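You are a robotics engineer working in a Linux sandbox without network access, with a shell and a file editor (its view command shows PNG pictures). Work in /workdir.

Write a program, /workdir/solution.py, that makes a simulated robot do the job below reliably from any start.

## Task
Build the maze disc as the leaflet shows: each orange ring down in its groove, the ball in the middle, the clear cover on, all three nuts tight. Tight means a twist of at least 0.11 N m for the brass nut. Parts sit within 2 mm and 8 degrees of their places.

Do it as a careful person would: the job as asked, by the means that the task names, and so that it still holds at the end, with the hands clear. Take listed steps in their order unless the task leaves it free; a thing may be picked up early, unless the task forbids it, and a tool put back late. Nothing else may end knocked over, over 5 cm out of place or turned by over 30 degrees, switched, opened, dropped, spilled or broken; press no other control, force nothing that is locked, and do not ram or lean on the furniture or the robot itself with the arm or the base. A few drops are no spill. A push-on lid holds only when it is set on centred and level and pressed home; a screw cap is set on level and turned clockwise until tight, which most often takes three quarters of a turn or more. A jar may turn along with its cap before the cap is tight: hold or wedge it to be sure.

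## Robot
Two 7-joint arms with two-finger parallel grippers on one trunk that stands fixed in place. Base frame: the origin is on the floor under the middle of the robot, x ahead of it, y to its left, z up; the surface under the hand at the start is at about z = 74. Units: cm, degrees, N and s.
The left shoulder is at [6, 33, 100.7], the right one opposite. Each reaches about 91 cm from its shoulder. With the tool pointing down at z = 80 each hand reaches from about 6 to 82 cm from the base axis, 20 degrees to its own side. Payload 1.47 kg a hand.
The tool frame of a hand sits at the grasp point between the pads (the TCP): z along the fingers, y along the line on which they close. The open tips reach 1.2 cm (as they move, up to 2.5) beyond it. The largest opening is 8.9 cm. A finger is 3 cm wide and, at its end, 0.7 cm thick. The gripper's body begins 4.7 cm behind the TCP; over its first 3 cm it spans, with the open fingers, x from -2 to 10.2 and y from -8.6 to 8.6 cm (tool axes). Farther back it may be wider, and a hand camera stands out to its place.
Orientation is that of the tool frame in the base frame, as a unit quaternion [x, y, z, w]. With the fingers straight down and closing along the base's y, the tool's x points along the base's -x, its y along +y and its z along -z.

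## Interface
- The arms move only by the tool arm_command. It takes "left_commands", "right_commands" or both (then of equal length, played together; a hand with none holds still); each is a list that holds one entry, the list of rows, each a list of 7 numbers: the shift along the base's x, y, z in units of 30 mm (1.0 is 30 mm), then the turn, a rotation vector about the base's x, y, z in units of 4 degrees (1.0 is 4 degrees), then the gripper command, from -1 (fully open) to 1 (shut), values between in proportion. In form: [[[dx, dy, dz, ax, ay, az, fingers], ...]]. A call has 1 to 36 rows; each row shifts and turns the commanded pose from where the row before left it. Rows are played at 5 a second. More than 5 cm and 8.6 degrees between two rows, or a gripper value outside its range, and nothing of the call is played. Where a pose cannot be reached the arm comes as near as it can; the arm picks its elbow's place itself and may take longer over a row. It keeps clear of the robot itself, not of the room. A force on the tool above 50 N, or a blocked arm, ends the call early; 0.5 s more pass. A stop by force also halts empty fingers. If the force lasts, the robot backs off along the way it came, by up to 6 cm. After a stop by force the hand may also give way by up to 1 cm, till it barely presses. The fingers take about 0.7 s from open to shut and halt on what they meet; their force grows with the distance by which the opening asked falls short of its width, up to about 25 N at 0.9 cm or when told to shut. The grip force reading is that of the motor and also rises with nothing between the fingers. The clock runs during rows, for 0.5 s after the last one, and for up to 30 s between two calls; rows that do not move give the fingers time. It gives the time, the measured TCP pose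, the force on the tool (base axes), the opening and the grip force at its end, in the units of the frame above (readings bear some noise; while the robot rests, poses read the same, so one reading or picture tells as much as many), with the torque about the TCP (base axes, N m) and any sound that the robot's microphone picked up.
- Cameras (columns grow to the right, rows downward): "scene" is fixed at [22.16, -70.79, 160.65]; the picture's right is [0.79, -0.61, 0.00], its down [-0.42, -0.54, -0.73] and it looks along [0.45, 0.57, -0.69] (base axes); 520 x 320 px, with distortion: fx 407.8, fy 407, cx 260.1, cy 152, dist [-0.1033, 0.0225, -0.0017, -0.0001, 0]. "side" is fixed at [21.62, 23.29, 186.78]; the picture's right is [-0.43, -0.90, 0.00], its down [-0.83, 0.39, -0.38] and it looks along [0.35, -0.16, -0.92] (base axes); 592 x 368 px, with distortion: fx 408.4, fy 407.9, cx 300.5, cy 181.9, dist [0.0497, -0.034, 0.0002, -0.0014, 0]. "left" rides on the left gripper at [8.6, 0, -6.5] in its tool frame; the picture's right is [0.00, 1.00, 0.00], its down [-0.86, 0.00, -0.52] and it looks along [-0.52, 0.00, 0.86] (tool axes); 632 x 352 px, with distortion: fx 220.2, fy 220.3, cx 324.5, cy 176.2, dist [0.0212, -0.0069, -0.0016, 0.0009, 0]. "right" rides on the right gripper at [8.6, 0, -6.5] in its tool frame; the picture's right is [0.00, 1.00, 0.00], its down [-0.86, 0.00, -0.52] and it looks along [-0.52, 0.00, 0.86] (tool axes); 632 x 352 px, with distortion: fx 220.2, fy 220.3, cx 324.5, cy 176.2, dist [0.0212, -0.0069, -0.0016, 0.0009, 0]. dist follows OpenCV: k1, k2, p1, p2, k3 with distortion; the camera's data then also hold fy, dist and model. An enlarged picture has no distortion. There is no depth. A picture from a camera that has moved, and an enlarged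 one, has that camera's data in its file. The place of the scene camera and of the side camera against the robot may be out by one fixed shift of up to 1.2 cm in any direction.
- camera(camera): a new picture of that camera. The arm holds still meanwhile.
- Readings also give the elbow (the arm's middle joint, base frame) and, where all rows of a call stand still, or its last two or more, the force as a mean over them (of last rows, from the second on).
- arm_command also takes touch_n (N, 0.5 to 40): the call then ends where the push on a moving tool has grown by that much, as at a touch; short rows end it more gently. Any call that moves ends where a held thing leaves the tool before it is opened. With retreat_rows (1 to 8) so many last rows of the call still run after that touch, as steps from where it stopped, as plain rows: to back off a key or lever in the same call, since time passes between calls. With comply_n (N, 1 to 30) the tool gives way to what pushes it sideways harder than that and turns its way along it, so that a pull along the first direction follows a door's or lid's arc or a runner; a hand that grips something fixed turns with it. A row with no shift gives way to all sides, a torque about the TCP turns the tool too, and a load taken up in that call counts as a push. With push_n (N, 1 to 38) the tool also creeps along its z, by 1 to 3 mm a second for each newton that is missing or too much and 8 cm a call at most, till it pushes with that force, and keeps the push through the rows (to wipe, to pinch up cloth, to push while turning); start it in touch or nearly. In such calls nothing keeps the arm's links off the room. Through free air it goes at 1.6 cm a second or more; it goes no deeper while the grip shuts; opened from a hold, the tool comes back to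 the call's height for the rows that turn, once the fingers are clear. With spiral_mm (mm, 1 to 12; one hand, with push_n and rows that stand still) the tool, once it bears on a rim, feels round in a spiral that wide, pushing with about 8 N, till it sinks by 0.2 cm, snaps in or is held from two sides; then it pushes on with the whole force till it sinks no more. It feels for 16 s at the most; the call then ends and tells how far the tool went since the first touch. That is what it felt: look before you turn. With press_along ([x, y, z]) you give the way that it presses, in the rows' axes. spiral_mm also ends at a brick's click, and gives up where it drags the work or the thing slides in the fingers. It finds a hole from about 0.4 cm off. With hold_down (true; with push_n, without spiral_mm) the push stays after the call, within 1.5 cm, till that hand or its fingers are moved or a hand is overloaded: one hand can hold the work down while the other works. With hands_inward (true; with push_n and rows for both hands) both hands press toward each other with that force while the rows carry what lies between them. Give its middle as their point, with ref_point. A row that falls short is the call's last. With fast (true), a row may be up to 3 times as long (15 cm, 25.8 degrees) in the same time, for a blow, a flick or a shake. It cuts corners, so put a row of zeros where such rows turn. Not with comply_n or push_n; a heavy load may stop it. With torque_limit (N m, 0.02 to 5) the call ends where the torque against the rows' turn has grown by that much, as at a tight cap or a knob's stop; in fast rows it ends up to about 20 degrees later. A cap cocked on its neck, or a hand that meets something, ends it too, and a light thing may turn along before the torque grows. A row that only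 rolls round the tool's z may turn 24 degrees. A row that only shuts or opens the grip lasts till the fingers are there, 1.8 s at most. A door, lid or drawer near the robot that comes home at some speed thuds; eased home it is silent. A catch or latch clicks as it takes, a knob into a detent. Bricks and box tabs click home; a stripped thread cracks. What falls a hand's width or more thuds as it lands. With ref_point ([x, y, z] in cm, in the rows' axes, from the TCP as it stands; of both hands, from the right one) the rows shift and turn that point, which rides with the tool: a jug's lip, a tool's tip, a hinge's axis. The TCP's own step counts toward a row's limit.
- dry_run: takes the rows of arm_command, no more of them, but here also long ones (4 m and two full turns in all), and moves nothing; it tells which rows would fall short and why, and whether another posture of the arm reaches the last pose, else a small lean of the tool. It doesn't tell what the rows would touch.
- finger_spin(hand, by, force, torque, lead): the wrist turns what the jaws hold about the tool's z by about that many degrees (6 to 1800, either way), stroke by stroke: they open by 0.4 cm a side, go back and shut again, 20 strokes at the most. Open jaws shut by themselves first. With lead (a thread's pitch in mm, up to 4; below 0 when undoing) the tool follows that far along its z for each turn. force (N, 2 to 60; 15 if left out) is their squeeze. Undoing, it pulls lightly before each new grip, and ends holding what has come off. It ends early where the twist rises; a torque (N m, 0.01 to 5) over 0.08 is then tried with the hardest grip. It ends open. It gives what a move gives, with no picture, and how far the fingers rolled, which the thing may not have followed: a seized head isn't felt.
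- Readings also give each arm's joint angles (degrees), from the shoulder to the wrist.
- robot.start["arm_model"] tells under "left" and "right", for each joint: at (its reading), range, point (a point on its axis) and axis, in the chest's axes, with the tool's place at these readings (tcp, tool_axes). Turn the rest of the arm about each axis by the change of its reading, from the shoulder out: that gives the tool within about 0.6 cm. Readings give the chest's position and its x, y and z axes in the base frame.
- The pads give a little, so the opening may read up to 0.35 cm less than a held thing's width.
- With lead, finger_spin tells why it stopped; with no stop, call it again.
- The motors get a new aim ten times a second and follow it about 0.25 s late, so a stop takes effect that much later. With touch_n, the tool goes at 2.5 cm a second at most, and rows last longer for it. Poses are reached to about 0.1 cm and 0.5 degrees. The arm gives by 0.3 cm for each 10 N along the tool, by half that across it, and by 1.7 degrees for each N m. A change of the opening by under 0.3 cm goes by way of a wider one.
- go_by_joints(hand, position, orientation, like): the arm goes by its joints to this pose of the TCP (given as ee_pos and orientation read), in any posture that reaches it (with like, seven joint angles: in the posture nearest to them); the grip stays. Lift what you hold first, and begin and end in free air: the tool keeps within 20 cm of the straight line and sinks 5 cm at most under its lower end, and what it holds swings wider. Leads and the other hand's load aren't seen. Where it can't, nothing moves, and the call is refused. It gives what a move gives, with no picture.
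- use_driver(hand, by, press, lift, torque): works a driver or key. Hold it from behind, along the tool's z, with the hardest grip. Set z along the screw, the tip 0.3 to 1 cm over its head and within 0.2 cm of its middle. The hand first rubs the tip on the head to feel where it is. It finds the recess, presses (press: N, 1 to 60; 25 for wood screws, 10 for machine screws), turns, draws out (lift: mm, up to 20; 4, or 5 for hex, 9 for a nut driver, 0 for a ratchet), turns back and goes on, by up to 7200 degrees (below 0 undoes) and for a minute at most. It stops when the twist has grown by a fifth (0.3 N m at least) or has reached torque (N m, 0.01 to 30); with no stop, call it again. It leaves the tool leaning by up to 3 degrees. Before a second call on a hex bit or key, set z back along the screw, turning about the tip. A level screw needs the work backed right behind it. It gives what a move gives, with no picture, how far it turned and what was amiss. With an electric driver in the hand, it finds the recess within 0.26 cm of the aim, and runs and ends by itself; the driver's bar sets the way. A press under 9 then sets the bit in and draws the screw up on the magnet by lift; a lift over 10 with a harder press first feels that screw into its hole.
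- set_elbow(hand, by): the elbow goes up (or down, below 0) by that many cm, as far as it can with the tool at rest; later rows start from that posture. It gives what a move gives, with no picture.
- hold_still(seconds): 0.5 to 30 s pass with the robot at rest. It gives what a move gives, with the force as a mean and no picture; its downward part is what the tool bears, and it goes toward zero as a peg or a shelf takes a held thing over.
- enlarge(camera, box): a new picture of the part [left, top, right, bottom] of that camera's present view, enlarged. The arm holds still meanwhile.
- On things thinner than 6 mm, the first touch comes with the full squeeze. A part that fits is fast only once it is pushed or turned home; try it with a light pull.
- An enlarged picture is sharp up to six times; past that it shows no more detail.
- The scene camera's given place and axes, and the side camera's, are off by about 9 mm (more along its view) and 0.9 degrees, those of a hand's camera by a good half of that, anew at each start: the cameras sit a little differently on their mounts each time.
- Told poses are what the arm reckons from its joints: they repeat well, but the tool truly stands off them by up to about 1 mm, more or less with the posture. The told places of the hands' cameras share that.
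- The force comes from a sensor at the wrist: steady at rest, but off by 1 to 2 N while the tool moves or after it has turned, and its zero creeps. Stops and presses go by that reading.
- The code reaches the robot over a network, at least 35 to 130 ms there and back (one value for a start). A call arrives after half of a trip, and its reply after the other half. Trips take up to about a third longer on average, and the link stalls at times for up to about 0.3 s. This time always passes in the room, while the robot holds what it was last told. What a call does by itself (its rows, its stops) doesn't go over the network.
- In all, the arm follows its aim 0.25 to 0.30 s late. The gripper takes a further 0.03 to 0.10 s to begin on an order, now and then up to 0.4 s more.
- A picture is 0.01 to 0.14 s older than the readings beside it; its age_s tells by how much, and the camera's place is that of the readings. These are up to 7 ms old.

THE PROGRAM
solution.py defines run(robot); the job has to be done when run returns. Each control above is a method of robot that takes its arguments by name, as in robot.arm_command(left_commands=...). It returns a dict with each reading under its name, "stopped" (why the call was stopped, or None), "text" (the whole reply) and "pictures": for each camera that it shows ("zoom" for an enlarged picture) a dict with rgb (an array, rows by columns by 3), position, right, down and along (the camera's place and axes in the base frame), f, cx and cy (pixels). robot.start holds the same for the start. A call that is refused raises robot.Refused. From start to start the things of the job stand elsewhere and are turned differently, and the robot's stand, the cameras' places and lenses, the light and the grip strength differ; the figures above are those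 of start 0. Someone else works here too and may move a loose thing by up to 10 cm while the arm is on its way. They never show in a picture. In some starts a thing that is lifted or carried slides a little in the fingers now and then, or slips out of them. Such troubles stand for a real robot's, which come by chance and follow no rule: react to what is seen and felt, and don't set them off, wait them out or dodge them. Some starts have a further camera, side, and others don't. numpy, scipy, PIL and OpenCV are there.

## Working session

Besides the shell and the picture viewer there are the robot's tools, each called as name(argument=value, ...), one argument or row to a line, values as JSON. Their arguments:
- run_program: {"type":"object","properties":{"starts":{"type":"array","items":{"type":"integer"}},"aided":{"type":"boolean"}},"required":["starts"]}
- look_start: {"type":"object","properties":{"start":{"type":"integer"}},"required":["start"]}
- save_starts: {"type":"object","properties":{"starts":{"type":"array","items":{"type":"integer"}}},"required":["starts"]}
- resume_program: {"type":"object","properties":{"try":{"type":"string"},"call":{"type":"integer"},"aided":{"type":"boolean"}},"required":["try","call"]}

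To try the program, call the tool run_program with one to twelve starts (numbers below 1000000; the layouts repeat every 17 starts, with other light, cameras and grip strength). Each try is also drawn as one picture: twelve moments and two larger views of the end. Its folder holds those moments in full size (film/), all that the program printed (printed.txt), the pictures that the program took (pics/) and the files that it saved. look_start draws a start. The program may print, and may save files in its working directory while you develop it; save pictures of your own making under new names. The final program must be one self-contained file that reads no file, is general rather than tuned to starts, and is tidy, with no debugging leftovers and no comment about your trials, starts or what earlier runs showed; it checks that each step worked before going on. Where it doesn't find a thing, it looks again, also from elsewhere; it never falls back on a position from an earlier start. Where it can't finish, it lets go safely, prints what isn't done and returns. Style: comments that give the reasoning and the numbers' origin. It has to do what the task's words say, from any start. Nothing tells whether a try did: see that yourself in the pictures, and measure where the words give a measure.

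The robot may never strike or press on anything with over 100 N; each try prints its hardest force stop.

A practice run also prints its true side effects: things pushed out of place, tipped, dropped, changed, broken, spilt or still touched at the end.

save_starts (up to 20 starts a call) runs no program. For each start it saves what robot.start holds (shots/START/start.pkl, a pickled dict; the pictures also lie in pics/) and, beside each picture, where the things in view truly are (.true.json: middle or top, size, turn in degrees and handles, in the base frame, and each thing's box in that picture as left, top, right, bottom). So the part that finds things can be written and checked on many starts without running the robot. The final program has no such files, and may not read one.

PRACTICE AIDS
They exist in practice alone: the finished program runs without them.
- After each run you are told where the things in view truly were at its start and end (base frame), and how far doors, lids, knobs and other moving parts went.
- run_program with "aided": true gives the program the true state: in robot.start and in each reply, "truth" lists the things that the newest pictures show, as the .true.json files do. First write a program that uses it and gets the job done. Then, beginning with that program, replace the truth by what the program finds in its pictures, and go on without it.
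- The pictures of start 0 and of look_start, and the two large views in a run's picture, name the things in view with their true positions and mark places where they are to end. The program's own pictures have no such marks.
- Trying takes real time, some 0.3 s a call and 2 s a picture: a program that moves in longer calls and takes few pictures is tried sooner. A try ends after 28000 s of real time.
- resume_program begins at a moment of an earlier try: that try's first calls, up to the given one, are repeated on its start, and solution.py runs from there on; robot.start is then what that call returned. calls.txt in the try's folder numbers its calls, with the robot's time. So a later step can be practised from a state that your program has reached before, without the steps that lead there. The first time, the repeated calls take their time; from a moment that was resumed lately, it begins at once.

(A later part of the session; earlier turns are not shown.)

```bash
cd /workdir && cat src/60_bench.py src/70_hands.py
```

```text
# ---------------------------------------------------------------------------- the bench
def hand_points(opening):
    """Points on the outside of the hand, in the tool frame: fingers, links, body, camera and wrist."""
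    profile = [(0, 0), (0.35, 0), *((FINGER_END + FINGER_TAPER * z, z) for z in np.arange(0, 1.5, 0.2)), (3.6, 3.8)]
    fingers = [[x, side * (opening / 2 + y), fingertip(opening) - z] for x in np.linspace(-1.5, 1.5, 11)
               for side in (-1, 1) for y, z in profile]
    links = [[x, side * (opening / 2 + 4.2), -4.7] for x in (-2, 2) for side in (-1, 1)]
    body = [[x, y, -7.7] for x in (-4, 0, 4) for y in (-8, -4, 0, 4, 8)]
    return np.vstack([fingers, links, body, around(CAMERA_AT, 2.5, 1.8), around(-20 * UP, 10)])


def find_leaflets(views, area):
    """Where leaflets stand on a grid of 0.25 cm: for each, the x of its foot and its least and greatest y.

    Paper is both lighter and bluer than wood, so a foot is a long, straight step in both.
    What no view shows may be paper too.
    """
    def paper_begins(view, grid):
        light, blue = (ndimage.uniform_filter(view.sample(image, grid, 0.0), 3)
                       for image in (np.log(view.rgb[..., 2] + 20), view.tint(2, 0)))
        no_wood = view.hides(grid) | (view.sample(view.orange(), grid, 1.0) > 0.5)
        return (light[4:] - light[:-4] > 0.06) & (blue[4:] - blue[:-4] > 0.02) & ~(no_wood[:-4] | no_wood[1:-3] | no_wood[2:-2])

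    foot = np.zeros(area.shape[:2], bool)
    for view in views:
        # Seen aslant, the sheet's side edge prolongs the foot by 8 % of the way from the camera.
        beyond = area + (area - view.pose.p) * [0, 0.07, 0]
        foot[2:-2] |= ndimage.binary_opening(paper_begins(view, area) & paper_begins(view, beyond), np.ones((1, 32)))
    # A ring that lies before a foot hides 12 cm of it at most.
    foot |= ndimage.binary_closing(ndimage.binary_dilation(foot, np.ones((3, 1))), np.ones((1, 48)))
    boxes = [area[box] for box in ndimage.find_objects(ndimage.label(foot)[0])]
    leaflets = [(box[..., 0].min(), box[..., 1].min(), box[..., 1].max()) for box in boxes]
    if not any(high - low > 30 for _, low, high in leaflets):
        return [(area[0, 0, 0], -np.inf, np.inf)]
    nearest, seen = min(leaflets)[0], area[0, np.any([view.shows(area).all(axis=0) for view in views], axis=0), 1]
    return leaflets + [(nearest, -np.inf, seen.min()), (nearest, seen.max(), np.inf)]


class Bench:
    """What is known of the table and of the things on it."""
    CELL = 0.5
    HALF_AREA = (32.0, 56.0)      # around the dish; beyond it are the table's edges and another kit

    def __init__(self):
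        self.rings = [copy.copy(ring) for ring in RINGS]
        self.ball, self.cover = Ball(), Cover()
        self.nuts = [Nut(f"nut {number}", angle) for number, angle in enumerate(STUD_ANGLES, 1)]
        self.parts = [*self.rings, self.ball, self.cover, *self.nuts]
        self.table = TABLE_GUESS
        self.dish = self.cells = self.bare = None
        self.leaflets = []

    def set_dish(self, dish):
        self.dish, self.table = dish, dish.p[2] - FLOOR_HEIGHT
        self.cells = level_grid(dish.p, self.HALF_AREA, self.CELL, self.table)
        self.bare = np.zeros(self.cells.shape[:2], bool)
        self.note_leaflets([])

    def note_leaflets(self, views):
        """They stand somewhere in the 16 cm behind the dish's plate."""
        self.leaflets = find_leaflets(views, level_grid(self.dish.p + [20, 0, 0], (8, 70), 0.25, self.table))

    @property
    def level(self):
        """The TCP's height on its way: fingers and load, 3.5 cm lower, clear studs and knob (4.9 cm)."""
        return self.table + 9.5

    def clear_x(self, z):
        """Up to this x a hand with its TCP at height z may roll as it likes. With the largest ring it sweeps 16 cm."""
        return min(self.leaflets, default=[np.inf])[0] + LEAFLET_RUN * (z - self.table - 4) - 16

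    def over(self, hand):
        """The hand, drawn back along its fingers to the height at which it travels."""
        return hand.backed(max(self.level - hand.p[2], 0) / -hand.R[2, 2])

    def in_dish(self, point):
        return apart(point, self.dish.p) < RIM_RADII[1]

    def ground(self, point):
        """The height at which something would lie at that point."""
        if not self.in_dish(point):
            return self.table
        return self.dish.p[2] + self.cover.fitted * (RIM_HEIGHT + COVER_THICKNESS)

    def others(self, part):
        return [other for other in self.parts if other is not part and not other.missing]

    def rings_beside(self, part):
        """If it is a ring, the others with their poses: their colour does not tell them from it."""
        return [(ring, ring.pose) for ring in self.others(part) if ring in self.rings and part in self.rings]

    def gaps(self, points, part=None):
        """The distance of each point from the dish, the leaflet and all known parts but this one."""
        things = [(self.dish, DISH.solids)] + [(other.pose, other.solids) for other in self.others(part)]
        centres = np.array([pose([x, y, top]) for pose, solids in things for x, y, _, _, top in solids])
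        inner, outer = np.array([solid[2:4] for _, solids in things for solid in solids]).T
        radius = apart(points[:, None], centres)
        tubes = np.hypot(np.maximum(np.maximum(inner - radius, radius - outer), 0),
                         np.maximum(points[:, 2:] - centres[:, 2], 0))
        x, y, z = points.T
        leaflets = [np.hypot(np.maximum(np.maximum(low - y, y - high), 0),
                             np.maximum(foot + LEAFLET_RUN * (z - self.table) - x, 0) / np.hypot(1, LEAFLET_RUN))
                    for foot, low, high in self.leaflets]
        return np.min([tubes.min(axis=1), *leaflets], axis=0)

    def explains(self, view, part, pose):
        """Whether something known accounts for what looks like the part: a nut, or a leaflet's drawing."""
        if pose.toppled:      # such a match is rough, so nothing at all may stand in the line of sight
            line = view.facing(pose(part.height / 2 * UP))(np.outer(np.arange(0.0, 4.0, 0.3), UP))
            return self.gaps(line, part).min() == 0
        return any(other in self.nuts and apart(other.pose.p, pose.p) < 1.2 for other in self.others(part))

    def note_bare(self, view, centre, radius):
        seen = (apart(self.cells, centre) < radius) & view.shows(self.cells, 3) & ~view.hides(self.cells)
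        self.bare[seen] = view.sample(view.bare(), self.cells, 0.0)[seen] > 0.5

    def free_places(self, part):
        """Places 2 cm apart where the part and the fingers fit on bare table, and the room to spare."""
        room = self.CELL * ndimage.distance_transform_edt(np.pad(ndimage.median_filter(self.bare, 3), 1))[1:-1, 1:-1]
        for other in self.others(part):
            room = np.minimum(room, apart(self.cells, other.pose.p) - other.extent)
        cells, spare = self.cells[::4, ::4], room[::4, ::4] - max(part.extent + 1.5, 4.0)
        free = (spare >= 0) & (cells[..., 0] <= self.clear_x(self.level) + 3)
        return cells[free], spare[free]


# ---------------------------------------------------------------- finding and handling
@dataclasses.dataclass
class Load:
    part: Part
    grip: Grip
    held: Pose            # the part in the tool frame


def cheapest(options):
    """The rest of the (cost, ...) tuple with the least cost, or None if all cost infinitely much."""
    best = min(options, key=lambda option: option[0], default=(np.inf,))
    return best[1:] if np.isfinite(best[0]) else None


class Hands:
    """Both arms at the bench: how they get about, find a part, pick it up and put it down."""

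    def __init__(self, robot):
        self.link, self.bench = Link(robot), Bench()
        self.arms = [Arm(self.link, side) for side in ("left", "right")]
        self.builder = None

    # ---- getting about
    def travel(self, arm, target):
        """Draw back, cross at a safe height and come down to target. The other arm makes way first."""
        for other in self.arms:
            if other is not arm:
                self.park(other)
        self.cross(arm, target)

    def cross(self, arm, target):
        bench = self.bench
        ends = [bench.over(arm.pose), bench.over(target)]
        # Near the leaflet the hand only moves straight toward it or away from it.
        leave, arrive = (end.shifted([min(bench.clear_x(end.p[2]) - end.p[0], 0), 0, 0]) for end in ends)
        if arm.load is None and abs(arm.reading("joint angles")[2]) > 35:
            # A move by joints may sink by 5 cm.
            arm.go(ends[0], leave, leave.at_height(max(leave.p[2], bench.level + 7)))
            arm.raise_elbow()
            arm.go(arrive, ends[1], target)
        elif np.linalg.norm(ends[0].error_to(ends[1]) / [1, 1, 1, 5, 5, 5]) < 2:
            arm.go(*ends, target)
        else:
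            arm.go(ends[0], leave, arrive, ends[1], target)

    def park(self, arm):
        """Out to its own side, beyond the other arm's reach, and far enough out not to fold up."""
        place = arm.shoulder + [34, 32 * arm.sign, 0]
        if apart(arm.pose.p, place) > 2:
            self.cross(arm, Pose.tool(place, arm.yaw_for(place, 30)))

    def nearest_arm(self, point):
        return min(self.arms, key=lambda arm: apart(arm.shoulder, point))

    def strain(self, arm, hand, opening, part=None):
        """How awkward a hand pose is: a few units, or infinite if it is out of reach or blocked."""
        slack, winding = min(arm.slack(hand), arm.slack(self.bench.over(hand))), arm.winding(hand)
        # The last joint stops 5 degrees short of a full turn, and the elbow's place adds up to 17.
        if slack < 0.5 or abs(winding - 180) > 158:
            return np.inf
        gap = self.bench.gaps(hand(hand_points(opening)), part).min()
        return 3 / (slack + 0.5) + ((winding - 180) / 140) ** 4 + 0.5 / (gap + 0.1) if gap > 0.01 else np.inf

    def look_down(self, arm, point, distance):
        """Bring the camera straight over point, or as near to that as the arm and the leaflet allow."""
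        arm.set_fingers(FULL_OPENING, wait=False)
        for back in range(0, 40, 4):
            below = point + back * radial(bearing(arm.shoulder - point))
            # Fingers slanting inward suit near places, fingers slanting outward far ones.
            poses = [arm.facing(below, distance, winding, -CAMERA_SLANT) for winding in (25, 180)]
            best = cheapest((abs(arm.slack(pose) - 15), pose) for pose in poses if arm.slack(pose) > 3
                            and self.bench.gaps(pose(hand_points(FULL_OPENING))).min() > 1.5)
            if best:
                return self.travel(arm, *best)
        raise Trouble("the camera cannot get over the table")

    # ---- finding
    def scan(self, point, distance=30.0, lonely=0.8):
        """Look at the table within 20 cm of point, and note what is bare and which missing parts are there."""
        bench, arm, step = self.bench, self.nearest_arm(point), 0.15
        self.look_down(arm, np.r_[point[:2], bench.table], distance)
        view = arm.look()
        bench.note_bare(view, point, 28)
        grid = level_grid(point, 30, step, bench.table)

        def in_tile(places):
            return (abs(places - point)[..., :2] < 20).all(-1) & (abs(places - bench.dish.p)[..., :2] < bench.HALF_AREA).all(-1)

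        for part in (*bench.rings, bench.cover):
            for pose in part.spot(view, grid, step) if part.missing else []:
                if part.missing and in_tile(pose.p):
                    self.identify(arm, [part], pose)
        for pose in specks(view, grid, step, in_tile(grid) & (apart(grid, bench.dish.p) > FIXTURE_RADIUS), lonely):
            small = [part for part in (*bench.nuts, bench.ball) if part.missing]
            if small and all(apart(pose.p, other.pose.p) > 1.5 for other in (*bench.nuts, bench.ball) if not other.missing):
                self.identify(arm, small, pose)
        return view

    def scan_dish(self, part, distance):
        """A part that has fallen may lie on the dish or lean on it."""
        bench, arm, step = self.bench, self.builder, 0.1
        self.look_down(arm, bench.dish.p, distance + part.extent)
        half = RIM_RADII[1] + part.extent
        view = arm.look_at(around(bench.dish.p, half + part.extent)).without(bench.rings_beside(part))
        for z in bench.ground(bench.dish.p) + np.array(part.perches):
            for pose in part.spot_on_dish(view, level_grid(bench.dish.p, half + part.extent, step, z), step):
                if part.missing and apart(pose.p, bench.dish.p) < half:
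                    self.identify(arm, [part], pose)

    def identify(self, arm, parts, near):
        """Take a close look at near, and note if one of these parts lies there. Any missing nut stands for all."""
        view = arm.look_at(parts[0].outline(near, 2.5)).without(self.bench.rings_beside(parts[0]))
        for part in {type(part): part for part in reversed(parts)}.values():
            pose = part.measure(view, near)
            print("    identify", part.name, near.p, pose and (pose.p, round(pose.yaw, 1), round(pose.tilt, 1)))  #D
            if pose and not self.bench.explains(view, part, pose):
                part.pose, part.missing = pose, False
                return

    def stations(self, xs, ys):
        return [self.bench.dish.p + [x, y, 0] for y in ys for x in xs]

    def survey(self):
        """One pass over the whole table, in tiles of 28 by 24 cm that each picture overlaps well."""
        points = self.stations([-14], (-12, 12, 36)) + self.stations([14], (36, 12, -12, -36)) + self.stations([-14], [-36])
        self.bench.note_leaflets([self.scan(point) for point in points])

    def search(self, part):
        """Look where it last was, then all around, and then again from nearer and from in between."""
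        last = (part.pose or self.bench.dish).p
        passes = [([last], 30, 0.4), (self.stations((-14, 14), (-36, -12, 12, 36)), 30, 0.6),
                  (self.stations((-24, 0, 24), (-48, -24, 0, 24, 48)), 22, 0.3)]
        for points, distance, lonely in passes:
            for point in sorted(points, key=lambda point: apart(point, last)):
                if part.missing:
                    self.scan(point, distance, lonely)
            if part.missing:
                self.scan_dish(part, distance - 5)
            if not part.missing:
                return
        raise Hopeless(f"the {part.name} is nowhere to be seen")

    # ---- planning
    def opening_for(self, grip, pose):
        return grip.narrow if self.bench.in_dish(pose.p) else grip.opening

    def taking_cost(self, arm, part, pose, grip):
        hand = pose @ grip.hand
        failures = sum(np.linalg.norm(hand.error_to(failed) / [2, 2, 2, 25, 25, 25]) < 1 for failed in part.failed_grips)
        return grip.cost + 5 * failures + self.strain(arm, hand, self.opening_for(grip, pose), part)

    def seat_for(self, part, hand, opening):
        """The cost of the builder's best way to put the part in (hand is in the part's frame), and that seat."""
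        seats = [self.bench.dish @ seat for seat in part.seats]
        return min(((self.strain(self.builder, seat @ hand, opening, part), seat) for seat in seats),
                   key=lambda option: option[0])

    def straight_way(self, part, pose):
        """The builder and its best grip from straight above that serves at the seat too, or None."""
        costs = [(self.taking_cost(self.builder, part, pose, grip), grip) for grip in part.grips(0)]
        return cheapest((cost + self.seat_for(part, grip.hand, grip.narrow)[0], self.builder, grip)
                        for cost, grip in costs if np.isfinite(cost))

    def any_way(self, part):
        """The best arm and grip to pick the part up at all. Leaning 40 degrees adds 15 cm of reach."""
        return cheapest((self.taking_cost(arm, part, part.pose, grip), arm, grip) for arm in self.arms
                        for lean in (0, -10, -20, -30, -40, 10, 20) for grip in part.grips(lean))

    def resting_place(self, arm):
        """A free place for the arm's load, from which the builder can take it, or None."""
        part, grip = arm.load.part, arm.load.grip
        now = arm.load_pose
        places, spare = self.bench.free_places(part)
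        costs = (apart(places, now.p) / 20 + 3 / (spare + 1) + abs(apart(places, self.builder.shoulder) - 56) / 6
                 + np.maximum(48 - apart(places, arm.shoulder), 0) / 3)
        poses = (Pose.level(place, now.yaw + bearing(place - arm.shoulder) - bearing(now.p - arm.shoulder) + roll)
                 for place in places[np.argsort(costs)] for roll in (0, 40, -40))
        reached = (pose for pose in poses if self.strain(arm, pose @ grip.hand, grip.opening, part) < 4)
        return next((pose for pose in itertools.islice(reached, 60) if self.straight_way(part, pose)), None)

    # ---- picking up and putting down
    def fetch(self, part):
        """End with the builder holding the part from straight above."""
        for _ in range(10):
            if part.missing:
                self.search(part)
            if part in self.bench.nuts and part.pose.toppled:
                self.stand_up(part)
                continue
            way = self.straight_way(part, part.pose)
            if way:
                if self.take(part, *way):
                    return
                continue
            # It has to be moved first. Parts have left the table since it was last seen.
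            shoulder = self.builder.shoulder
            self.scan(shoulder + 56 * radial(bearing(part.pose.p - shoulder)))
            way = self.any_way(part)
            if not way:
                part.missing = True
                raise Trouble(f"no hand can get at the {part.name}")
            if self.take(part, *way):
                place = self.resting_place(way[0])
                if not place:
                    raise Trouble(f"there is no free place for the {part.name}")
                self.put_down(way[0], place)
        raise Trouble(f"the {part.name} is never where it was seen")

    def stand_up(self, nut):
        """Turn a toppled nut toward upright, by taking it with the hand at one lean and setting it down at another.

        Beyond a lean of 10 degrees the pads' corners leave no hold, and beyond -62 the wrist nears the table.
        That is enough, since the nut drops upright from a tilt of 30, and onto its side from 120.
        """
        bench = self.bench

        def least_tilt(grip):
            return min(((Pose.tool(np.zeros(3), 0, lean) @ grip.hand.inverse()).tilt, lean) for lean in range(-62, 11, 2))

        way = cheapest((self.taking_cost(arm, nut, nut.pose, grip) + least_tilt(grip)[0] / 5, arm, grip)
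                       for grip in nut.turning_grips(nut.pose) for arm in self.arms)
        if not way:
            nut.missing = True
            raise Trouble(f"no hand can get at the toppled {nut.name}")
        arm, grip = way
        # Near the dish all things are known that the leaning hand might meet. It leans to its own side:
        # toward the shoulder the wrist would be straight and could not follow, and on the other side is the other arm.
        places, spare = bench.free_places(nut)
        costs = apart(places, bench.dish.p) / 6 + 6 / (spare + 1) + abs(apart(places, arm.shoulder) - 52) / 3
        # The nut's middle ends 1.15 cm up, give or take what the touch allows for.
        in_hand, lean = grip.hand.inverse(), least_tilt(grip)[1]
        held = Pose(in_hand.p - in_hand(nut.middle), in_hand.R)
        poses = (Pose.tool(place + 1.15 * UP, arm.yaw_for(place, 90), lean) @ held for place in places[np.argsort(costs)])
        pose = next((pose for pose in poses if self.strain(arm, pose @ grip.hand, grip.opening, nut) < 1), None)
        if not pose:
            raise Hopeless(f"there is no room to stand {nut.name} up")
        print("  stand up", round(nut.pose.tilt), least_tilt(grip), pose.p, arm.winding(pose @ grip.hand))  #D
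        if self.take(nut, arm, grip):
            self.put_down(arm, pose)
            print("    joints", arm.reading("joint angles"), arm.reading("elbow"))  #D
            nut.missing = True

    def take(self, part, arm, grip):
        """Pick the part up. False if the last look shows it elsewhere, which needs a new plan."""
        bench, planned = self.bench, part.pose @ grip.hand
        print(f"  take {part.name} {arm.side} at {planned.p} lean {grip.lean} winding {arm.winding(planned):.0f} slack {arm.slack(planned):.1f} t={self.link.readings['clock']}")  #D
        arm.set_fingers(self.opening_for(grip, part.pose), wait=False)
        self.travel(arm, bench.over(planned))
        pose = part.measure(arm.look_at(part.outline(part.pose, 2.5)).without(bench.rings_beside(part)), part.pose)
        print("    look", pose and (pose.p, round(pose.yaw, 1), round(pose.tilt, 1), (pose.p - part.pose.p) * 10), np.array(arm.reading("joint angles")))  #D
        if pose is None:
            part.missing = True
            part.failed_grips += (planned,)
            return False
        if part is not bench.cover and pose.tilt < 1 and abs(pose.p[2] - bench.table) < 0.2:
            pose = Pose.level([*pose.p[:2], bench.table], pose.yaw)       # one picture tells heights poorly
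        part.pose, hand = pose, pose @ grip.hand
        if part.home is None or pose.toppled or apart(pose.p, bench.dish.p) > RIM_RADII[1] + part.extent:
            part.home = pose
        if np.linalg.norm(hand.error_to(planned) / [1, 1, 1, 6, 6, 6]) > 1:
            return False

        # No grip is deeper than 1.3 cm, so the fingers are still over the part when they line up.
        arm.settle(hand.backed(1.5))
        if not arm.advance(1.5, newtons=4, step=0.4):
            arm.settle(hand)
        before = arm.pose
        # A touch within the last 2 mm is only a finger's back brushing a neighbour.
        blocked = np.linalg.norm(before.p - hand.p) > 0.2
        if not blocked:
            arm.set_fingers(0)
        print("    grip", blocked, arm.opening, grip.width, arm.reading("grip_force"), arm.pose.error_to(hand)[:3] * 10)  #D
        if blocked or not grip.fits(arm.opening):
            part.failed_grips += (hand,)
            arm.set_fingers(self.opening_for(grip, pose))
            raise Trouble(f"the fingers {'met something on their way to' if blocked else 'did not close on'} the {part.name}")
        # The fingers centre the part between them.
        held = before.inverse() @ pose
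        held.p[1] = grip.hand.inverse().p[1]
        arm.load = Load(part, grip, held)
        arm.go(bench.over(arm.pose), step=1.5)
        return True

    def put_down(self, arm, pose):
        print("  put down", arm.load.part.name, pose.p, round(pose.yaw))  #D
        self.travel(arm, (pose @ arm.load.held.inverse()).backed(2.0))
        arm.advance(2.6, newtons=3)
        part = arm.load.part
        self.let_go(arm, arm.load.grip.opening)
        part.pose = part.home = pose

    def put_back(self, arm):
        """Put the load where it last lay on the table, or on a free place if that is taken or out of reach."""
        part, grip = arm.load.part, arm.load.grip
        taken = any(apart(other.pose.p, part.home.p) < other.extent + part.extent for other in self.bench.others(part))
        barred = taken or not np.isfinite(self.strain(arm, part.home @ grip.hand, grip.opening, part))
        self.put_down(arm, (barred and not part.home.toppled and self.resting_place(arm)) or part.home)

    def let_go(self, arm, opening):
        arm.load.part.pose, arm.load = arm.load_pose, None
        arm.set_fingers(opening)
        arm.go(self.bench.over(arm.pose), step=1.0)

    def recover(self):
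        """After a trouble, end with both hands empty and raised."""
        for arm in self.arms:
            if arm.load and not arm.load.grip.fits(arm.opening):
                part, fell_from = arm.load.part, arm.load_pose.p
                part.pose, part.missing = Pose.level([*fell_from[:2], self.bench.ground(fell_from)]), True
                arm.load = None
            arm.go(self.bench.over(arm.pose), step=1.0)
            if arm.load:
                arm.load.part.failed_grips += (arm.load.part.home @ arm.load.grip.hand,)
                self.put_back(arm)
```

```bash
cd /workdir && cat src/35_parts.py; cat dev/x_ball.py dev/sum.sh dev/rs.py
```

```text
def specks(view, grid, step, allowed, lonely):
    """Places where something small lies (a nut, the ball or neither), with that share of bare table around it."""
    rough, width = view.sample(view.roughness(), grid + BALL_RADIUS * UP, 0.0), 0.7 / step
    xx, xy, yy = (width ** 2 * ndimage.gaussian_filter(rough, width, order=order) for order in ((2, 0), (1, 1), (0, 2)))
    # The lesser curvature: it is 0 along an edge, 0.012 on a faint ball and 0.07 on a nut.
    spot = -(xx + yy) / 2 - np.hypot((xx - yy) / 2, xy)
    seen, near = view.shows(grid, 3) & ~view.hides(grid), band(1.9, 2.6, step)
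    bare = blur(view.sample(view.bare(), grid, 0.0) * seen, near) / (blur(seen, near) + 1e-3)
    found = [index for index in peaks(spot * (seen & allowed), 0.008, 3 / step, 60) if bare[index] >= lonely]
    return [Pose.level(grid[index]) for index in sorted(found, key=lambda index: -bare[index])[:12]]


class Ball(Part):
    name, extent, height = "ball", BALL_RADIUS, 2 * BALL_RADIUS
    # Where it is let go: the fingertips, 0.25 cm over its foot, just clear the smallest ring.
    seats = [Pose.level((RIM_HEIGHT - 0.05) * UP, yaw) for yaw in range(0, 360, 30)]
    leeway = (0.2, 180.0)
    solids = [(0, 0, 0, BALL_RADIUS, height)]

    def grips(self, lean):
        return [grip_at(BALL_RADIUS * UP, 0.35, yaw, lean, 2.6, 2 * BALL_RADIUS) for yaw in range(0, 360, 15)]

    def spot_on_dish(self, view, grid, step):
        score = circle_score(view, grid + BALL_RADIUS * UP, step, BALL_RADIUS)
        return [Pose.level(grid[index]) for index in peaks(score, 0.3, 2 / step, 3)]

    def sight(self, view, near, within):
        """The ball's middle, shifted across the line of sight to where its outline is, and how well that shows."""
        facing, step = view.facing(near(BALL_RADIUS * UP)), 0.02 + within / 200
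        flat = level_grid((0, 0), within + 1, step, 0.0)
        return best_of(circle_score(view, facing(flat), step, BALL_RADIUS), facing(flat), apart(flat, (0, 0)) < within)

    def glint(self, view, middle):
        """How far its brightest small spot outshines what is around: over 100 on polished steel, under 50 on plastic."""
        flat = level_grid((0, 0), 1.0, 0.04, 0.0)
        light = cv2.GaussianBlur(view.sample(view.brightness(), view.facing(middle)(flat), 0.0), (0, 0), 1)
        spots = cv2.morphologyEx(light, cv2.MORPH_TOPHAT, cv2.getStructuringElement(cv2.MORPH_ELLIPSE, (15, 15)))
        return spots[apart(flat, (0, 0)) < 0.45].max()

    def measure(self, view, near):
        middle, share = self.sight(view, near, 2.0)
        middle = view.on_plane(view.project(middle), near.p[2] + BALL_RADIUS)[0]
        print("      ball share", share, self.glint(view, middle))  #D
        return Pose(middle - BALL_RADIUS * UP, near.R) if share > 0.42 and self.glint(view, middle) > 80 else None

    def measure_aloft(self, view, near):
        """The pads hide its sides, so less of its outline shows. How far off it is doesn't show at all."""
        middle, share = self.sight(view, near, 0.8)
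        print("      ball aloft share", share)  #D
        return near.shifted(middle - near(BALL_RADIUS * UP)) if share > 0.25 else None

    def confirm(self, view, pose):
        seen = self.measure_aloft(view, pose)
        print("    confirm", seen and (seen.p - pose.p) * 10)  #D
        return pose.shifted((seen.p - pose.p) / 2) if seen and np.linalg.norm(seen.p - pose.p) < 0.17 else None


class Nut(Part):
    extent, height = NUT_RADIUS, NUT_HEIGHT
    solids = [(0, 0, 0, NUT_RADIUS, NUT_HEIGHT)]
    leeway = (0.15, 3.0)      # the wrist has to roll about the nut's own axis
    middle = (NUT_COLLAR + NUT_HEIGHT) / 2 * UP       # of its knurl
    # The tilts at which it rests, with the height of that middle: upright, and after a fall
    # on collar and knurl, on its knurl, or upside down.
    rests = {0: 1.03, 50: 1.08, 90: 1.0, 180: 0.47}

    def __init__(self, name, angle):
        self.name, self.stud = name, STUD_RADIUS * radial(angle) + STUD_TOP * UP
        foot = STUD_RADIUS * radial(angle) + (RIM_HEIGHT + COVER_THICKNESS) * UP
        self.seats = [Pose.level(foot, yaw) for yaw in range(0, 360, 30)]

    def grips(self, lean):
        return [grip_at(1.0 * UP, 0.5, yaw, lean, 3.2, 2 * NUT_RADIUS) for yaw in range(0, 360, 15)]

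    def turning_grips(self, pose):
        """Grips on the knurl of a toppled nut, closing across its axis.

        They hold it toward the pads' corner that is lowest when the hand leans far to set it down.
        """
        ground = Pose.level(self.ground_under(pose), bearing(pose.R[:, 2]))
        grips = [grip_at(ground.inverse()(pose(self.middle)), 0.5, yaw, lean, 3.2, 2 * NUT_RADIUS, aside=aside)
                 for lean, aside in ((10, -0.3), (0, -0.5), (-20, -0.8), (-40, -0.8))
                 for yaw in range(0, 360, 30 if pose.tilt > 170 else 180)]
        return [dataclasses.replace(grip, hand=pose.inverse() @ ground @ grip.hand) for grip in grips]

    def edges(self, view, pose, reach):
        """The bore and the rim of the flat top, which may be lighter or darker than what is behind."""
        points, out = (np.vstack(part) for part in zip(arc(NUT_BORE, NUT_HEIGHT), arc(NUT_FACE, NUT_HEIGHT, spacing=0.1)))
        uv, normals = across(view, pose, points, np.cross(UP, out))
        return find_edges(view, view.rgb, pose, points, uv, normals, reach, least=4.0)

    def spot_on_dish(self, view, grid, step):
        """By its round top, or by its colour if it has toppled."""
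        scores = (circle_score(view, grid + NUT_HEIGHT * UP, step, NUT_FACE),
                  blur(view.sample(view.brass(), grid + UP, 0.0), band(0, 0.8, step)))
        return [Pose.level(grid[index]) for score in scores for index in peaks(score, 0.4, 2 / step, 4)]

    def sight(self, view, near, within):
        """near, shifted in the plane of its top to where face and bore match best, and how well."""
        step = 0.025
        flat = level_grid((0, 0), within + 1.2, step, 0.0)
        grid = near(flat + NUT_HEIGHT * UP)
        score = np.minimum(circle_score(view, grid, step, NUT_BORE), circle_score(view, grid, step, NUT_FACE) + 0.2)
        shift, share = best_of(score, flat, apart(flat, (0, 0)) < within)
        return near.shifted(near.R @ shift), share

    def ground_under(self, pose):
        """The point under its knurl's middle, on whatever it lies on."""
        return pose(self.middle) - self.rests[min(self.rests, key=lambda tilt: abs(tilt - pose.tilt))] * UP

    def contours(self, toward):
        """The edges that show from that direction (in its own frame), with their tangents.

        The bore, which is wider at the foot, tells one end from the other, so it counts threefold.
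        """
        lines = []
        for radius, z, weight in ((NUT_BORE + 0.06, 0.0, 3), (NUT_COLLAR, 0.0, 1), (NUT_FACE, NUT_COLLAR, 1),
                                  (NUT_RADIUS, NUT_HEIGHT, 1), (NUT_BORE, NUT_HEIGHT, 3)):
            points, out = arc(radius, z, spacing=0.07)
            lines.append((points, weight * np.cross(UP, out)))
        for side in radial(bearing(toward) + np.array([90, -90])):
            lines.append(segment(NUT_COLLAR * side, NUT_COLLAR * (side + UP), 14))
            lines.append(segment(NUT_RADIUS * side + NUT_COLLAR * UP, NUT_RADIUS * side + NUT_HEIGHT * UP, 24))
        points, tangents = (np.vstack(part) for part in zip(*lines))
        sight = points[:, None] + np.arange(0.1, 2.5, 0.05)[:, None] * toward
        radius = np.where(sight[..., 2] > NUT_COLLAR + 0.03, NUT_RADIUS, NUT_COLLAR)
        shown = ~((apart(sight, (0, 0)) < radius - 0.05) & (abs(sight[..., 2] - NUT_HEIGHT / 2) < NUT_HEIGHT / 2 - 0.05)).any(axis=1)
        return points[shown], tangents[shown]

    def fallen(self, view, ground, within):
        """The best of all the ways in which it may lie near that point on the ground, and how well that matches."""
        facing, step = view.facing(ground + UP), 0.04
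        flat = level_grid((0, 0), within + 1.4, step, 0.0)
        # Where its faces glare, only the knurl shows as brass.
        allowed = (apart(flat, (0, 0)) < within) & (blur(view.sample(view.brass(), facing(flat), 0.0), band(0, 1, step)) > 0.15)
        self.brassy = blur(view.sample(view.brass(), facing(flat), 0.0), band(0, 1, step))[apart(flat, (0, 0)) < within].max()  #D
        if not allowed.any():
            return None, 0.0
        field, distance, found = edge_field(view, facing(flat), step), np.linalg.norm(view.pose.p - facing.p), []
        for tilt, height in self.rests.items():
            for heading in range(0, 360, 5) if tilt % 180 else [0]:
                axes = turn(heading * UP) @ turn([0.0, tilt, 0.0])
                points, tangents = self.contours(facing.R[:, 2] @ axes)
                points, tangents = (points - self.middle) @ axes.T @ facing.R, tangents @ axes.T @ facing.R
                seen = points[:, :2] * distance / (distance - points[:, 2:])
                shift, share = best_of(contour_score(field, step, seen, tangents[:, :2]), flat, allowed)
                found.append((share, shift, axes, height))
        share, shift, axes, height = max(found, key=lambda entry: entry[0])
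        self.table = {t: round(float(max(f[0] for f in found if f[3] == h)), 2) for t, h in self.rests.items()}  #D
        print("      nut fallen", self.table)  #D
        middle = view.on_plane(view.project(facing(shift)), ground[2] + height)[0]
        return Pose(middle - axes @ self.middle, axes), share

    def measure(self, view, near):
        """From straight above, a nut that is upside down passes as upright. The slanted look before a grip tells."""
        ground = self.ground_under(near)
        pose, share = self.sight(view, Pose.level(ground, near.yaw), 2.0)
        print("      nut share", share)  #D
        if share < 0.82:
            other, match = self.fallen(view, ground, 2.0)
            if match > 0.55 and other.toppled:
                return other
        return fit_pose(self.edges, [view], pose, ON_TABLE * NO_YAW, (0.06,))[0] if share > 0.68 else None

    def measure_aloft(self, view, near):
        """Its pose at any height and tilt, which the size and shape of its top tell, or None."""
        pose, share = fit_pose(self.edges, [view], self.sight(view, near, 1.0)[0], FREE * NO_YAW, (0.2, 0.12, 0.06, 0.04))
        print("      nut aloft share", share)  #D
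        return pose if share > 0.8 else None


class Cover(Part):
    """The clear cover. Once its faint holes have been found, its x runs through one of them."""
    name, extent, height = "cover", COVER_RADII[1], KNOB_TOP
    seats = [Pose.level(RIM_HEIGHT * UP, angle) for angle in STUD_ANGLES]
    solids = [(0, 0, 0, extent, COVER_THICKNESS), (0, 0, 0, KNOB_RADIUS, KNOB_TOP)]
    perches = (RIM_HEIGHT,)

    def grips(self, lean):
        return [grip_at(1.2 * UP, 0.55, yaw, lean, 4.2, 2 * KNOB_RADIUS, ground=COVER_THICKNESS)
                for yaw in range(0, 360, 15)]

    def edges(self, view, pose, reach):
        """Both sides of the opaque edge, which is bluer than the table and than the clear middle."""
        eye = pose.inverse()(view.pose.p)
        inner, outer = (arc(radius, COVER_THICKNESS, spacing=0.4) for radius in COVER_RADII)
        # Where the camera is beyond the edge, its outline is the lower corner.
        outer[0][outer[1] @ eye > COVER_RADII[1], 2] = 0.0
        points, bluer = np.vstack([inner[0], outer[0]]), np.vstack([inner[1], -outer[1]])
        uv, normals = across(view, pose, points, np.cross(UP, bluer))
        normals *= np.sign(((view.project(pose(points + 0.01 * bluer)) - uv) * normals).sum(axis=1))[:, None]
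        return find_edges(view, 300 * view.tint(2, 0), pose, points, uv, normals, reach, least=2.0)

    def knob_score(self, view, grid, step):
        """How much darker than its surroundings a disc of the knob's size is, 0 to 1."""
        light = view.sample(view.brightness(), grid, 255.0)
        return 1 - blur(light, band(0, 0.9, step)) / (blur(light, band(2.2, 3.0, step)) + 1)

    def spot(self, view, grid, step):
        """A disc that hazes the table blue, around a dark knob. It lies about 1 cm up, on its rest."""
        haze = np.clip(view.sample(view.tint(2, 0), grid + UP, 0.0), 0, 0.05) * ~view.hides(grid + UP) / 0.05
        disc = blur(haze, band(2.5, 9.5, step)) - blur(haze, band(11, 13, step))
        knob = self.knob_score(view, grid + 2 * UP, step) * (disc > 0.3) * ~view.hides(grid + 2 * UP)
        return [Pose.level(grid[index] + UP) for index in peaks(knob * disc, 0.1, 8 / step, 2)]

    def spot_on_dish(self, view, grid, step):
        knob = self.knob_score(view, grid + 1.1 * UP, step) * ~view.hides(grid + 1.1 * UP)
        return [Pose.level(grid[index]) for index in peaks(knob, 0.2, 4 / step)]

    def measure(self, view, near):
        """Its pose but for the turn. It may hang off its rest or lie on a stud: up to 3 cm higher, and tilted."""
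        grid = level_grid(near.p, 5.5, 0.1, near.p[2] + 1.1)
        knob, darkness = best_of(self.knob_score(view, grid, 0.1), grid, (apart(grid, near.p) < 2.5) & ~view.hides(grid))
        starts = [Pose(view.on_plane(view.project(knob), knob[2] + rise)[0] - 1.1 * UP, near.R) for rise in (0.0, 1.5, 3.0)]
        pose, share = max((fit_pose(self.edges, [view], start, 1.5 * FREE * NO_YAW, (1.2, 0.8, 0.4, 0.2, 0.1))
                           for start in starts), key=lambda fit: fit[1])
        print("      cover", darkness, share, pose.p, pose.tilt)  #D
        return pose if darkness > 0.2 and share > 0.5 else None

    def measure_aloft(self, view, near):
        pose, share = fit_pose(self.edges, [view], near, FREE * NO_YAW, (1.2, 0.6, 0.3, 0.15, 0.1))
        print("      cover aloft share", share)  #D
        return pose if share > 0.6 else None

    def lies_at(self, view, seat):
        """Whether it lies flat there. On a single stud it would stand 6 mm higher and tilt by 4 degrees."""
        pose, share = fit_pose(self.edges, [view], seat, FREE * NO_YAW, (0.6, 0.3, 0.15, 0.1))
        print("    cover check", seat.error_to(pose) * [10, 10, 10, 1, 1, 1], share)  #D
        return share > 0.35 and np.linalg.norm(pose.p - seat.p) < 0.25 and pose.tilt < 1.2

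    def hole_scores(self, view, pose, angles):
        """How well a hole's upper and lower edge match at each of these angles, 0 to 1."""
        step, middle = 0.03, (angles[0] + angles[-1]) / 2
        stretch = pose @ Pose.level(STUD_RADIUS * radial(middle), middle)
        places = stretch.inverse()(pose(STUD_RADIUS * radial(angles)))[:, :2]
        half = np.round((abs(places).max(axis=0) + 0.7) / step)
        score = sum(circle_score(view, stretch(level_grid((0, 0), half * step, step, z)), step, HOLE_RADIUS, masked=False)
                    for z in (0.0, COVER_THICKNESS)) / 2
        # The pose may be off by a millimetre toward the middle or away from it, and by half that along the rim.
        score = ndimage.maximum_filter(score, (9, 3))
        return pick(score, (places / step + half)[:, ::-1])

    def gauge(self, arm, held, rings):
        """The turn is found too. To each side of the fingers the camera sees a third of the rim, and so one hole."""
        held = super().gauge(arm, held, rings)
        if held is None:
            return None
        lens = bearing(held.inverse()(CAMERA_AT))
        turns = np.arange(0.0, 120.0, 0.1)
        total = np.zeros(len(turns))
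        for first in round(lens) + np.array([30, 70, 110, -70, -110, -150]):
            angles = first + np.arange(0.0, 40.0, 0.1)
            view = arm.look_at(*[around(place, 0.9) for place in (arm.pose @ held)(STUD_RADIUS * radial(angles[::21]))])
            # Grain and reflections alone score up to about 0.15.
            total[np.round(angles * 10).astype(int) % len(turns)] += np.maximum(self.hole_scores(view, view.tool @ held, angles) - 0.15, 0)
        total = ndimage.gaussian_filter1d(total, 3, mode="wrap")
        best = turns[total.argmax()]
        print("      holes", best, total.max(), total[abs(wrap(turns - best, 120)) > 3].max())  #D
        sure = total.max() > 0.08 + 1.5 * total[abs(wrap(turns - best, 120)) > 3].max()
        return held @ Pose.level((0, 0, 0), best) if sure else None


def find_stud(view, place):
    """Where a stud's flat end shows within 1.2 cm of place (7 degrees of the dish's turn), or None."""
    grid = level_grid(place, 1.5, 0.015, place[2])
    tip, share = best_of(circle_score(view, grid, 0.015, STUD_TIP), grid, apart(grid, place) < 1.2)
    print("      stud", (tip - place) * 10, share)  #D
    return tip if share > 0.55 else None


_W={'on':False,'job':None}
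def _truth(r):
    T=r['truth']; T=T['things'] if isinstance(T,dict) else T
    return [(t['centre'][:2],t['yaw']) for t in T if t['name'] in('steel ball','maze dish')]
def _watch(label):
    job=_W['job']; o=job.arms[1]; c=job.bench.dish.p+0.4*UP; n=job.link.robot._n+1
    o.lens.told=o.pose@Pose(CAMERA_AT,CAMERA_AXES); o.lens.set_mount(o.mount); u,v=o.lens.project(c).round().astype(int).tolist()
    r=job.link.robot.enlarge(camera='right',box=[u-52,v-29,u+52,v+29]); L=job.link.readings
    print('W',n,label,L['clock'],L['left_ee_pos'],L['left_ft_force'],_truth(r))
_call=Link.call
def _watched(self,control,**a):
    if control=='finger_spin': a={**a,**SPIN}
    r=_call(self,control,**a)
    if _W['on'] and control in('arm_command','finger_spin') and apart(np.array(r['left_ee_pos']),_W['job'].bench.dish.p)<12: _watch(control[:6])
    return r
Link.call=_watched
def _spin(self,sense):
    for _ in range(30):
        reply=self.link.call("finger_spin",hand='left',by=1800*sense,lead=STUD_PITCH_MM*sense,torque=0.17)
        if reply['stopped']: break
    print('spin',reply['stopped']); return reply['stopped'] or ''
Job.spin=_spin
_park=Hands.park
Hands.park=lambda self,arm: None if _W['on'] else _park(self,arm)
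def _observe(self):
    o=self.arms[1]; _W['on']=False; o.set_fingers(FULL_OPENING,wait=False)
    self.travel(o,o.facing(self.bench.dish.p+0.4*UP,30,25,14)); _W['on']=True; _watch('post')
def _build(self):
    b=self.bench; _W['job']=self
    if not b.cover.fitted: self.fetch(b.cover); self.set_cover(b.cover)
    _observe(self)
    for k in ORDER:
        if k==2: _W['on']=False
        self.fetch(b.nuts[k]); self.screw_on(b.nuts[k]); print('FITTED',k)
        if k==2: _observe(self)
    _W['on']=False
Job.build=_build
for d in /workdir/runs/$1_start*; do echo "== ${d##*/}"; grep "Trying\|Stopped\|not down\|Not fitted\|is built\|Traceback" $d/log.txt | sed 's/; the commanded.*//' | cut -c1-150 | uniq -c; done
"""rs.py RUN CLOCK [stub.py]: solution.py that goes on from that moment of an earlier try. Prints the call number."""
import sys,base64,subprocess
from h import *
run,t=sys.argv[1],float(sys.argv[2]); r=Run(run)
i=max(i for i,(n,k,x) in enumerate(r.R) if 'left_ee_pos' in x and x['clock']<=t+.05)
st=dict(r.R[0][2]); st['pictures']={k:{**p,'rgb':np.zeros(p['rgb'].shape,np.uint8)} for k,p in st['pictures'].items()}
F=[n for n,x in r.fitted().items() if x<=t+.05]
poses={}
for name,p,yaw in re.findall(r'identify (.*?) \[.*?\] \(array\(\[([^\]]*)\]\), np.float64\(([^)]*)\)',r.log.split('  survey')[0]):
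    poses[name]=(np.array(p.split(','),float),float(yaw))
for name,p in re.findall(r"\('(nut \d|ball)', array\(\[([^\]]*)\]",re.search(r'  survey.*',r.log)[0]): poses[name]=(np.array(p.split(','),float),0.)
homes={}
for name,tt,p,yaw in re.findall(r'take (.*?) (?:left|right) at .* t=(\S+)\n(?:      .*\n)*    look \(array\(\[([^\]]*)\]\), np.float64\(([^)]*)\)',r.log):
    p=np.array(p.split(','),float)
    if float(tt)<t and name in F and apart(p,r.dish.p)>11: poses[name]=(p,float(yaw))
leaf=eval(re.search(r'leaflets (.*)',r.log)[1].replace('inf','np.inf'))
builder=re.findall(r'calibrated (\w+) \[[^\]]*\] \[',r.log)[-1]
import zlib
S=base64.b64encode(zlib.compress(pickle.dumps(dict(start=st,mount=r.mount,dish=(r.dish.p,r.dish.yaw),F=F,poses=poses,leaf=leaf,builder=builder)))).decode()
open('state.py','w').write(f'''
import base64 as _b64, zlib as _z, pickle as _p
_S=_p.loads(_z.decompress(_b64.b64decode("{S}")))
_init=Hands.__init__
def _new(self, robot):
    now=robot.hold_still(seconds=0.5)
    robot.start={{**_S['start'], **{{k:v for k,v in now.items() if k!='pictures'}}}}
    _init(self, robot)
    b=self.bench; b.set_dish(Pose.level(*_S['dish'])); b.leaflets=[tuple(l) for l in _S['leaf']]
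    for a in self.arms:
        a.mount=_S['mount'][a.side]
        if a.side==_S['builder']: self.builder=a
    for p in b.parts:
        if p.name in _S['poses']: p.pose=p.home=Pose.level(*_S['poses'][p.name]); p.missing=False
        if p.name in _S['F']: p.fitted=True; p.missing=False; p.pose=b.dish@p.seats[0]
Hands.__init__=_new
Job.prepare=lambda self: self.survey() if globals().get('SURVEY') else None
'''+''.join(open('/workdir/'+f).read() for f in sys.argv[3:]))
subprocess.run('./mk.sh dev/state.py',shell=True,cwd='/workdir')
print('resume',run,'call',i,'fitted',F)
```

```bash
cd /workdir && ls; ls runs | tail -22; ls runs/034_start103; tail -30 runs/034_start103/printed.txt | cut -c1-200; grep -n "spin\|nut check\|Trying\|    ball " runs/034_start103/log.txt | cut -c1-260
```

```text
__pycache__
dev
mk.sh
mont.py
pics
runs
shots
solution.py
src
start0
tr.py
025_start95
026_start84
027_start84
028_start84
029_start91
030_start93
031_start93
032_start91
033_start87
034_start100
034_start101
034_start102
034_start103
034_start104
034_start105
034_start96
034_start97
034_start98
034_start99
035_start99
036_start99
037_start99
calls.txt
film
film.png
log.txt
pics
printed.txt
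rec.pkl
solution.py
6:      ball share 0.50365615 32.57112
12:      ball share 0.2132673 4.179077
16:      ball share 0.3400666 0.8543167
20:      ball share 0.4674068 3.9635773
24:      ball share 0.40065658 2.336197
28:      ball share 0.2687623 16.979195
32:      ball share 0.5050874 22.61599
36:      ball share 0.26754647 20.820152
40:      ball share 0.30866152 21.931114
46:      ball share 0.43303093 13.529358
50:      ball share 0.53624386 27.522552
54:      ball share 0.21571976 1.8809052
56:      ball share 0.33707705 5.0324097
58:      ball share 0.5885083 0.64144135
62:      ball share 0.76929826 119.72432
152:      ball share 0.8880654 127.75374
159:      ball share 0.86441517 131.38257
164:      ball aloft share 0.53362757
166:      ball aloft share 0.45256355
171:      ball share 0.91409296 147.99255
172:    ball [-0.9  0.3  0. ]
201:    spin None 1140.0 [69.96  2.09 80.72] 3.08 None
202:    spin None 1085.0 [69.94  2.1  80.56] 2.95 None
203:    spin the twist at the wrist rose to the torque asked for 29.0 [69.97  2.11 80.56] 3.0 None
204:    nut check -0.2952437848884415
225:    spin None 1090.0 [55.7  10.12 80.71] 2.95 None
226:    spin None 1080.0 [55.58 10.08 80.65] 2.95 None
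227:    spin the twist at the wrist rose to the torque asked for 17.0 [55.56 10.09 80.63] 3.0 None
228:    nut check -0.39524378488849266
242:    spin None 1100.0 [55.82 -6.21 80.73] 2.95 None
243:    spin it turns too hard, or the strokes slip, at about 0.15 N m 1040.0 [55.86 -6.17 80.68] 2.95 None
244:    nut check -0.2952437848884415
246:    spin None -880.0 [55.73 -6.18 80.48] 3.08 None
247:    spin None -890.0 [55.65 -6.16 80.63] 2.95 None
248:    spin it has come off its thread and is still held -540.0 [55.79 -6.18 81.4 ] 1.92 None
249:Trying again: nut 3 did not come tight on the cover.
263:    spin None 1100.0 [55.73 -6.13 80.88] 2.95 None
264:    spin None 1080.0 [55.62 -6.13 80.92] 3.08 None
265:    spin the twist at the wrist rose to the torque asked for 86.0 [55.54 -6.16 80.91] 3.0 None
266:    nut check 0.004756215111427764
```

```bash
cd /workdir && grep -h "    spin" runs/0[23]*_start*/log.txt | grep -v "spin None" | sed 's/\[.*//' | sed 's/[0-9-]* degrees.*//; s/ [0-9.-]* *$//' | sort | uniq -c | sort -rn | head -20; cat dev/b1.py; ls dev
```

```text
     73     spin the twist at the wrist rose to the torque asked for
      1     spin it turns too hard, or the strokes slip, at about 0.15 N m
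      1     spin it has come off its thread and is still held
import sys
from h import *
r=Run(sys.argv[1]); r.mount=Run(sys.argv[2]).mount; dish=Run(sys.argv[2]).dish
W=re.findall(r'^W (\d+) (\w+) (\S+) (\[.*?\])',r.log,re.M); rings=[RINGS[3],RINGS[2]]; ref=None; I=[]
for k,(n,lab,t,p) in enumerate(W):
    if lab=='arm_co' and W[k+1][1]=='arm_co': continue
    v=r.V(int(n)); I.append(int(n)); c=dish.p+0.4*UP
    def top(view,pose,reach):
        g=RINGS[2]; e=g.edges(view,pose,reach,lowest=1.7); return e
    pose,sh=fit_pose(top,[v],dish@RINGS[2].seats[0],ON_TABLE/10,(.16,.16,.12,.08))
    L=cv2.GaussianBlur(v.brightness(),(0,0),1.0); L=cv2.morphologyEx(L,cv2.MORPH_TOPHAT,np.ones((13,13)))
    u=v.project(c) if ref is None else last; yy,xx=np.indices(L.shape); m=np.hypot(xx-u[0],yy-u[1])<(25 if ref is None else 9)
    L=np.maximum(L*m-0.5*(L*m).max(),0); last=np.array([(L*xx).sum(),(L*yy).sum()])/L.sum()
    g=v.on_plane([last],c[2]+.4)[0]
    if ref is None: ref=(g,pose)
    b=(g-ref[0])[:2]*10; d=(pose.p-ref[1].p)[:2]*10
    print(n,lab,t,p,'ball',b,'dish',d,'yaw %.2f'%(pose.yaw-ref[1].yaw),'rel',b-d,round(sh,2),int(L.max()*2))
r.show([I[0],I[7],I[-2],I[-1]],2,500)
a.txt
b.txt
b1.py
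b2.py
b3.py
b4.py
bad.pkl
bare.png
base.py
c1.py
c2.py
c3.py
c4.py
c5.py
cap010.pkl
cfg.py
core.py
e1.py
e2.py
e3.py
e4.py
e5.py
e6.py
e7.py
e8.py
ed.py
f1.py
fake.py
g1.py
h.py
k1.py
k2.py
m1.py
m2.py
m3.py
m4.py
n1.py
n2.py
n3.py
n4.py
n5.py
o.png
probe.py
r1.py
r2.py
r3.py
r4.py
rec.py
rp.py
rs.py
s1.py
s10.py
s11.py
s12.py
s13.py
s2.py
s3.py
s4.py
s5.py
s6.py
s7.py
s8.py
s9.py
slips.py
small0.pkl
small1.pkl
sol_backup_015.py
state.py
sum.sh
t.py
t1.py
t2.py
t3.py
t4.py
vis.py
x0.png
x003.npy
x1.png
x2.png
x3.png
x_ball.py
x_drop.py
x_nut.py
x_press.py
x_stuck.py
x_tumble.py
z1.py
z2.py
z3.py
```

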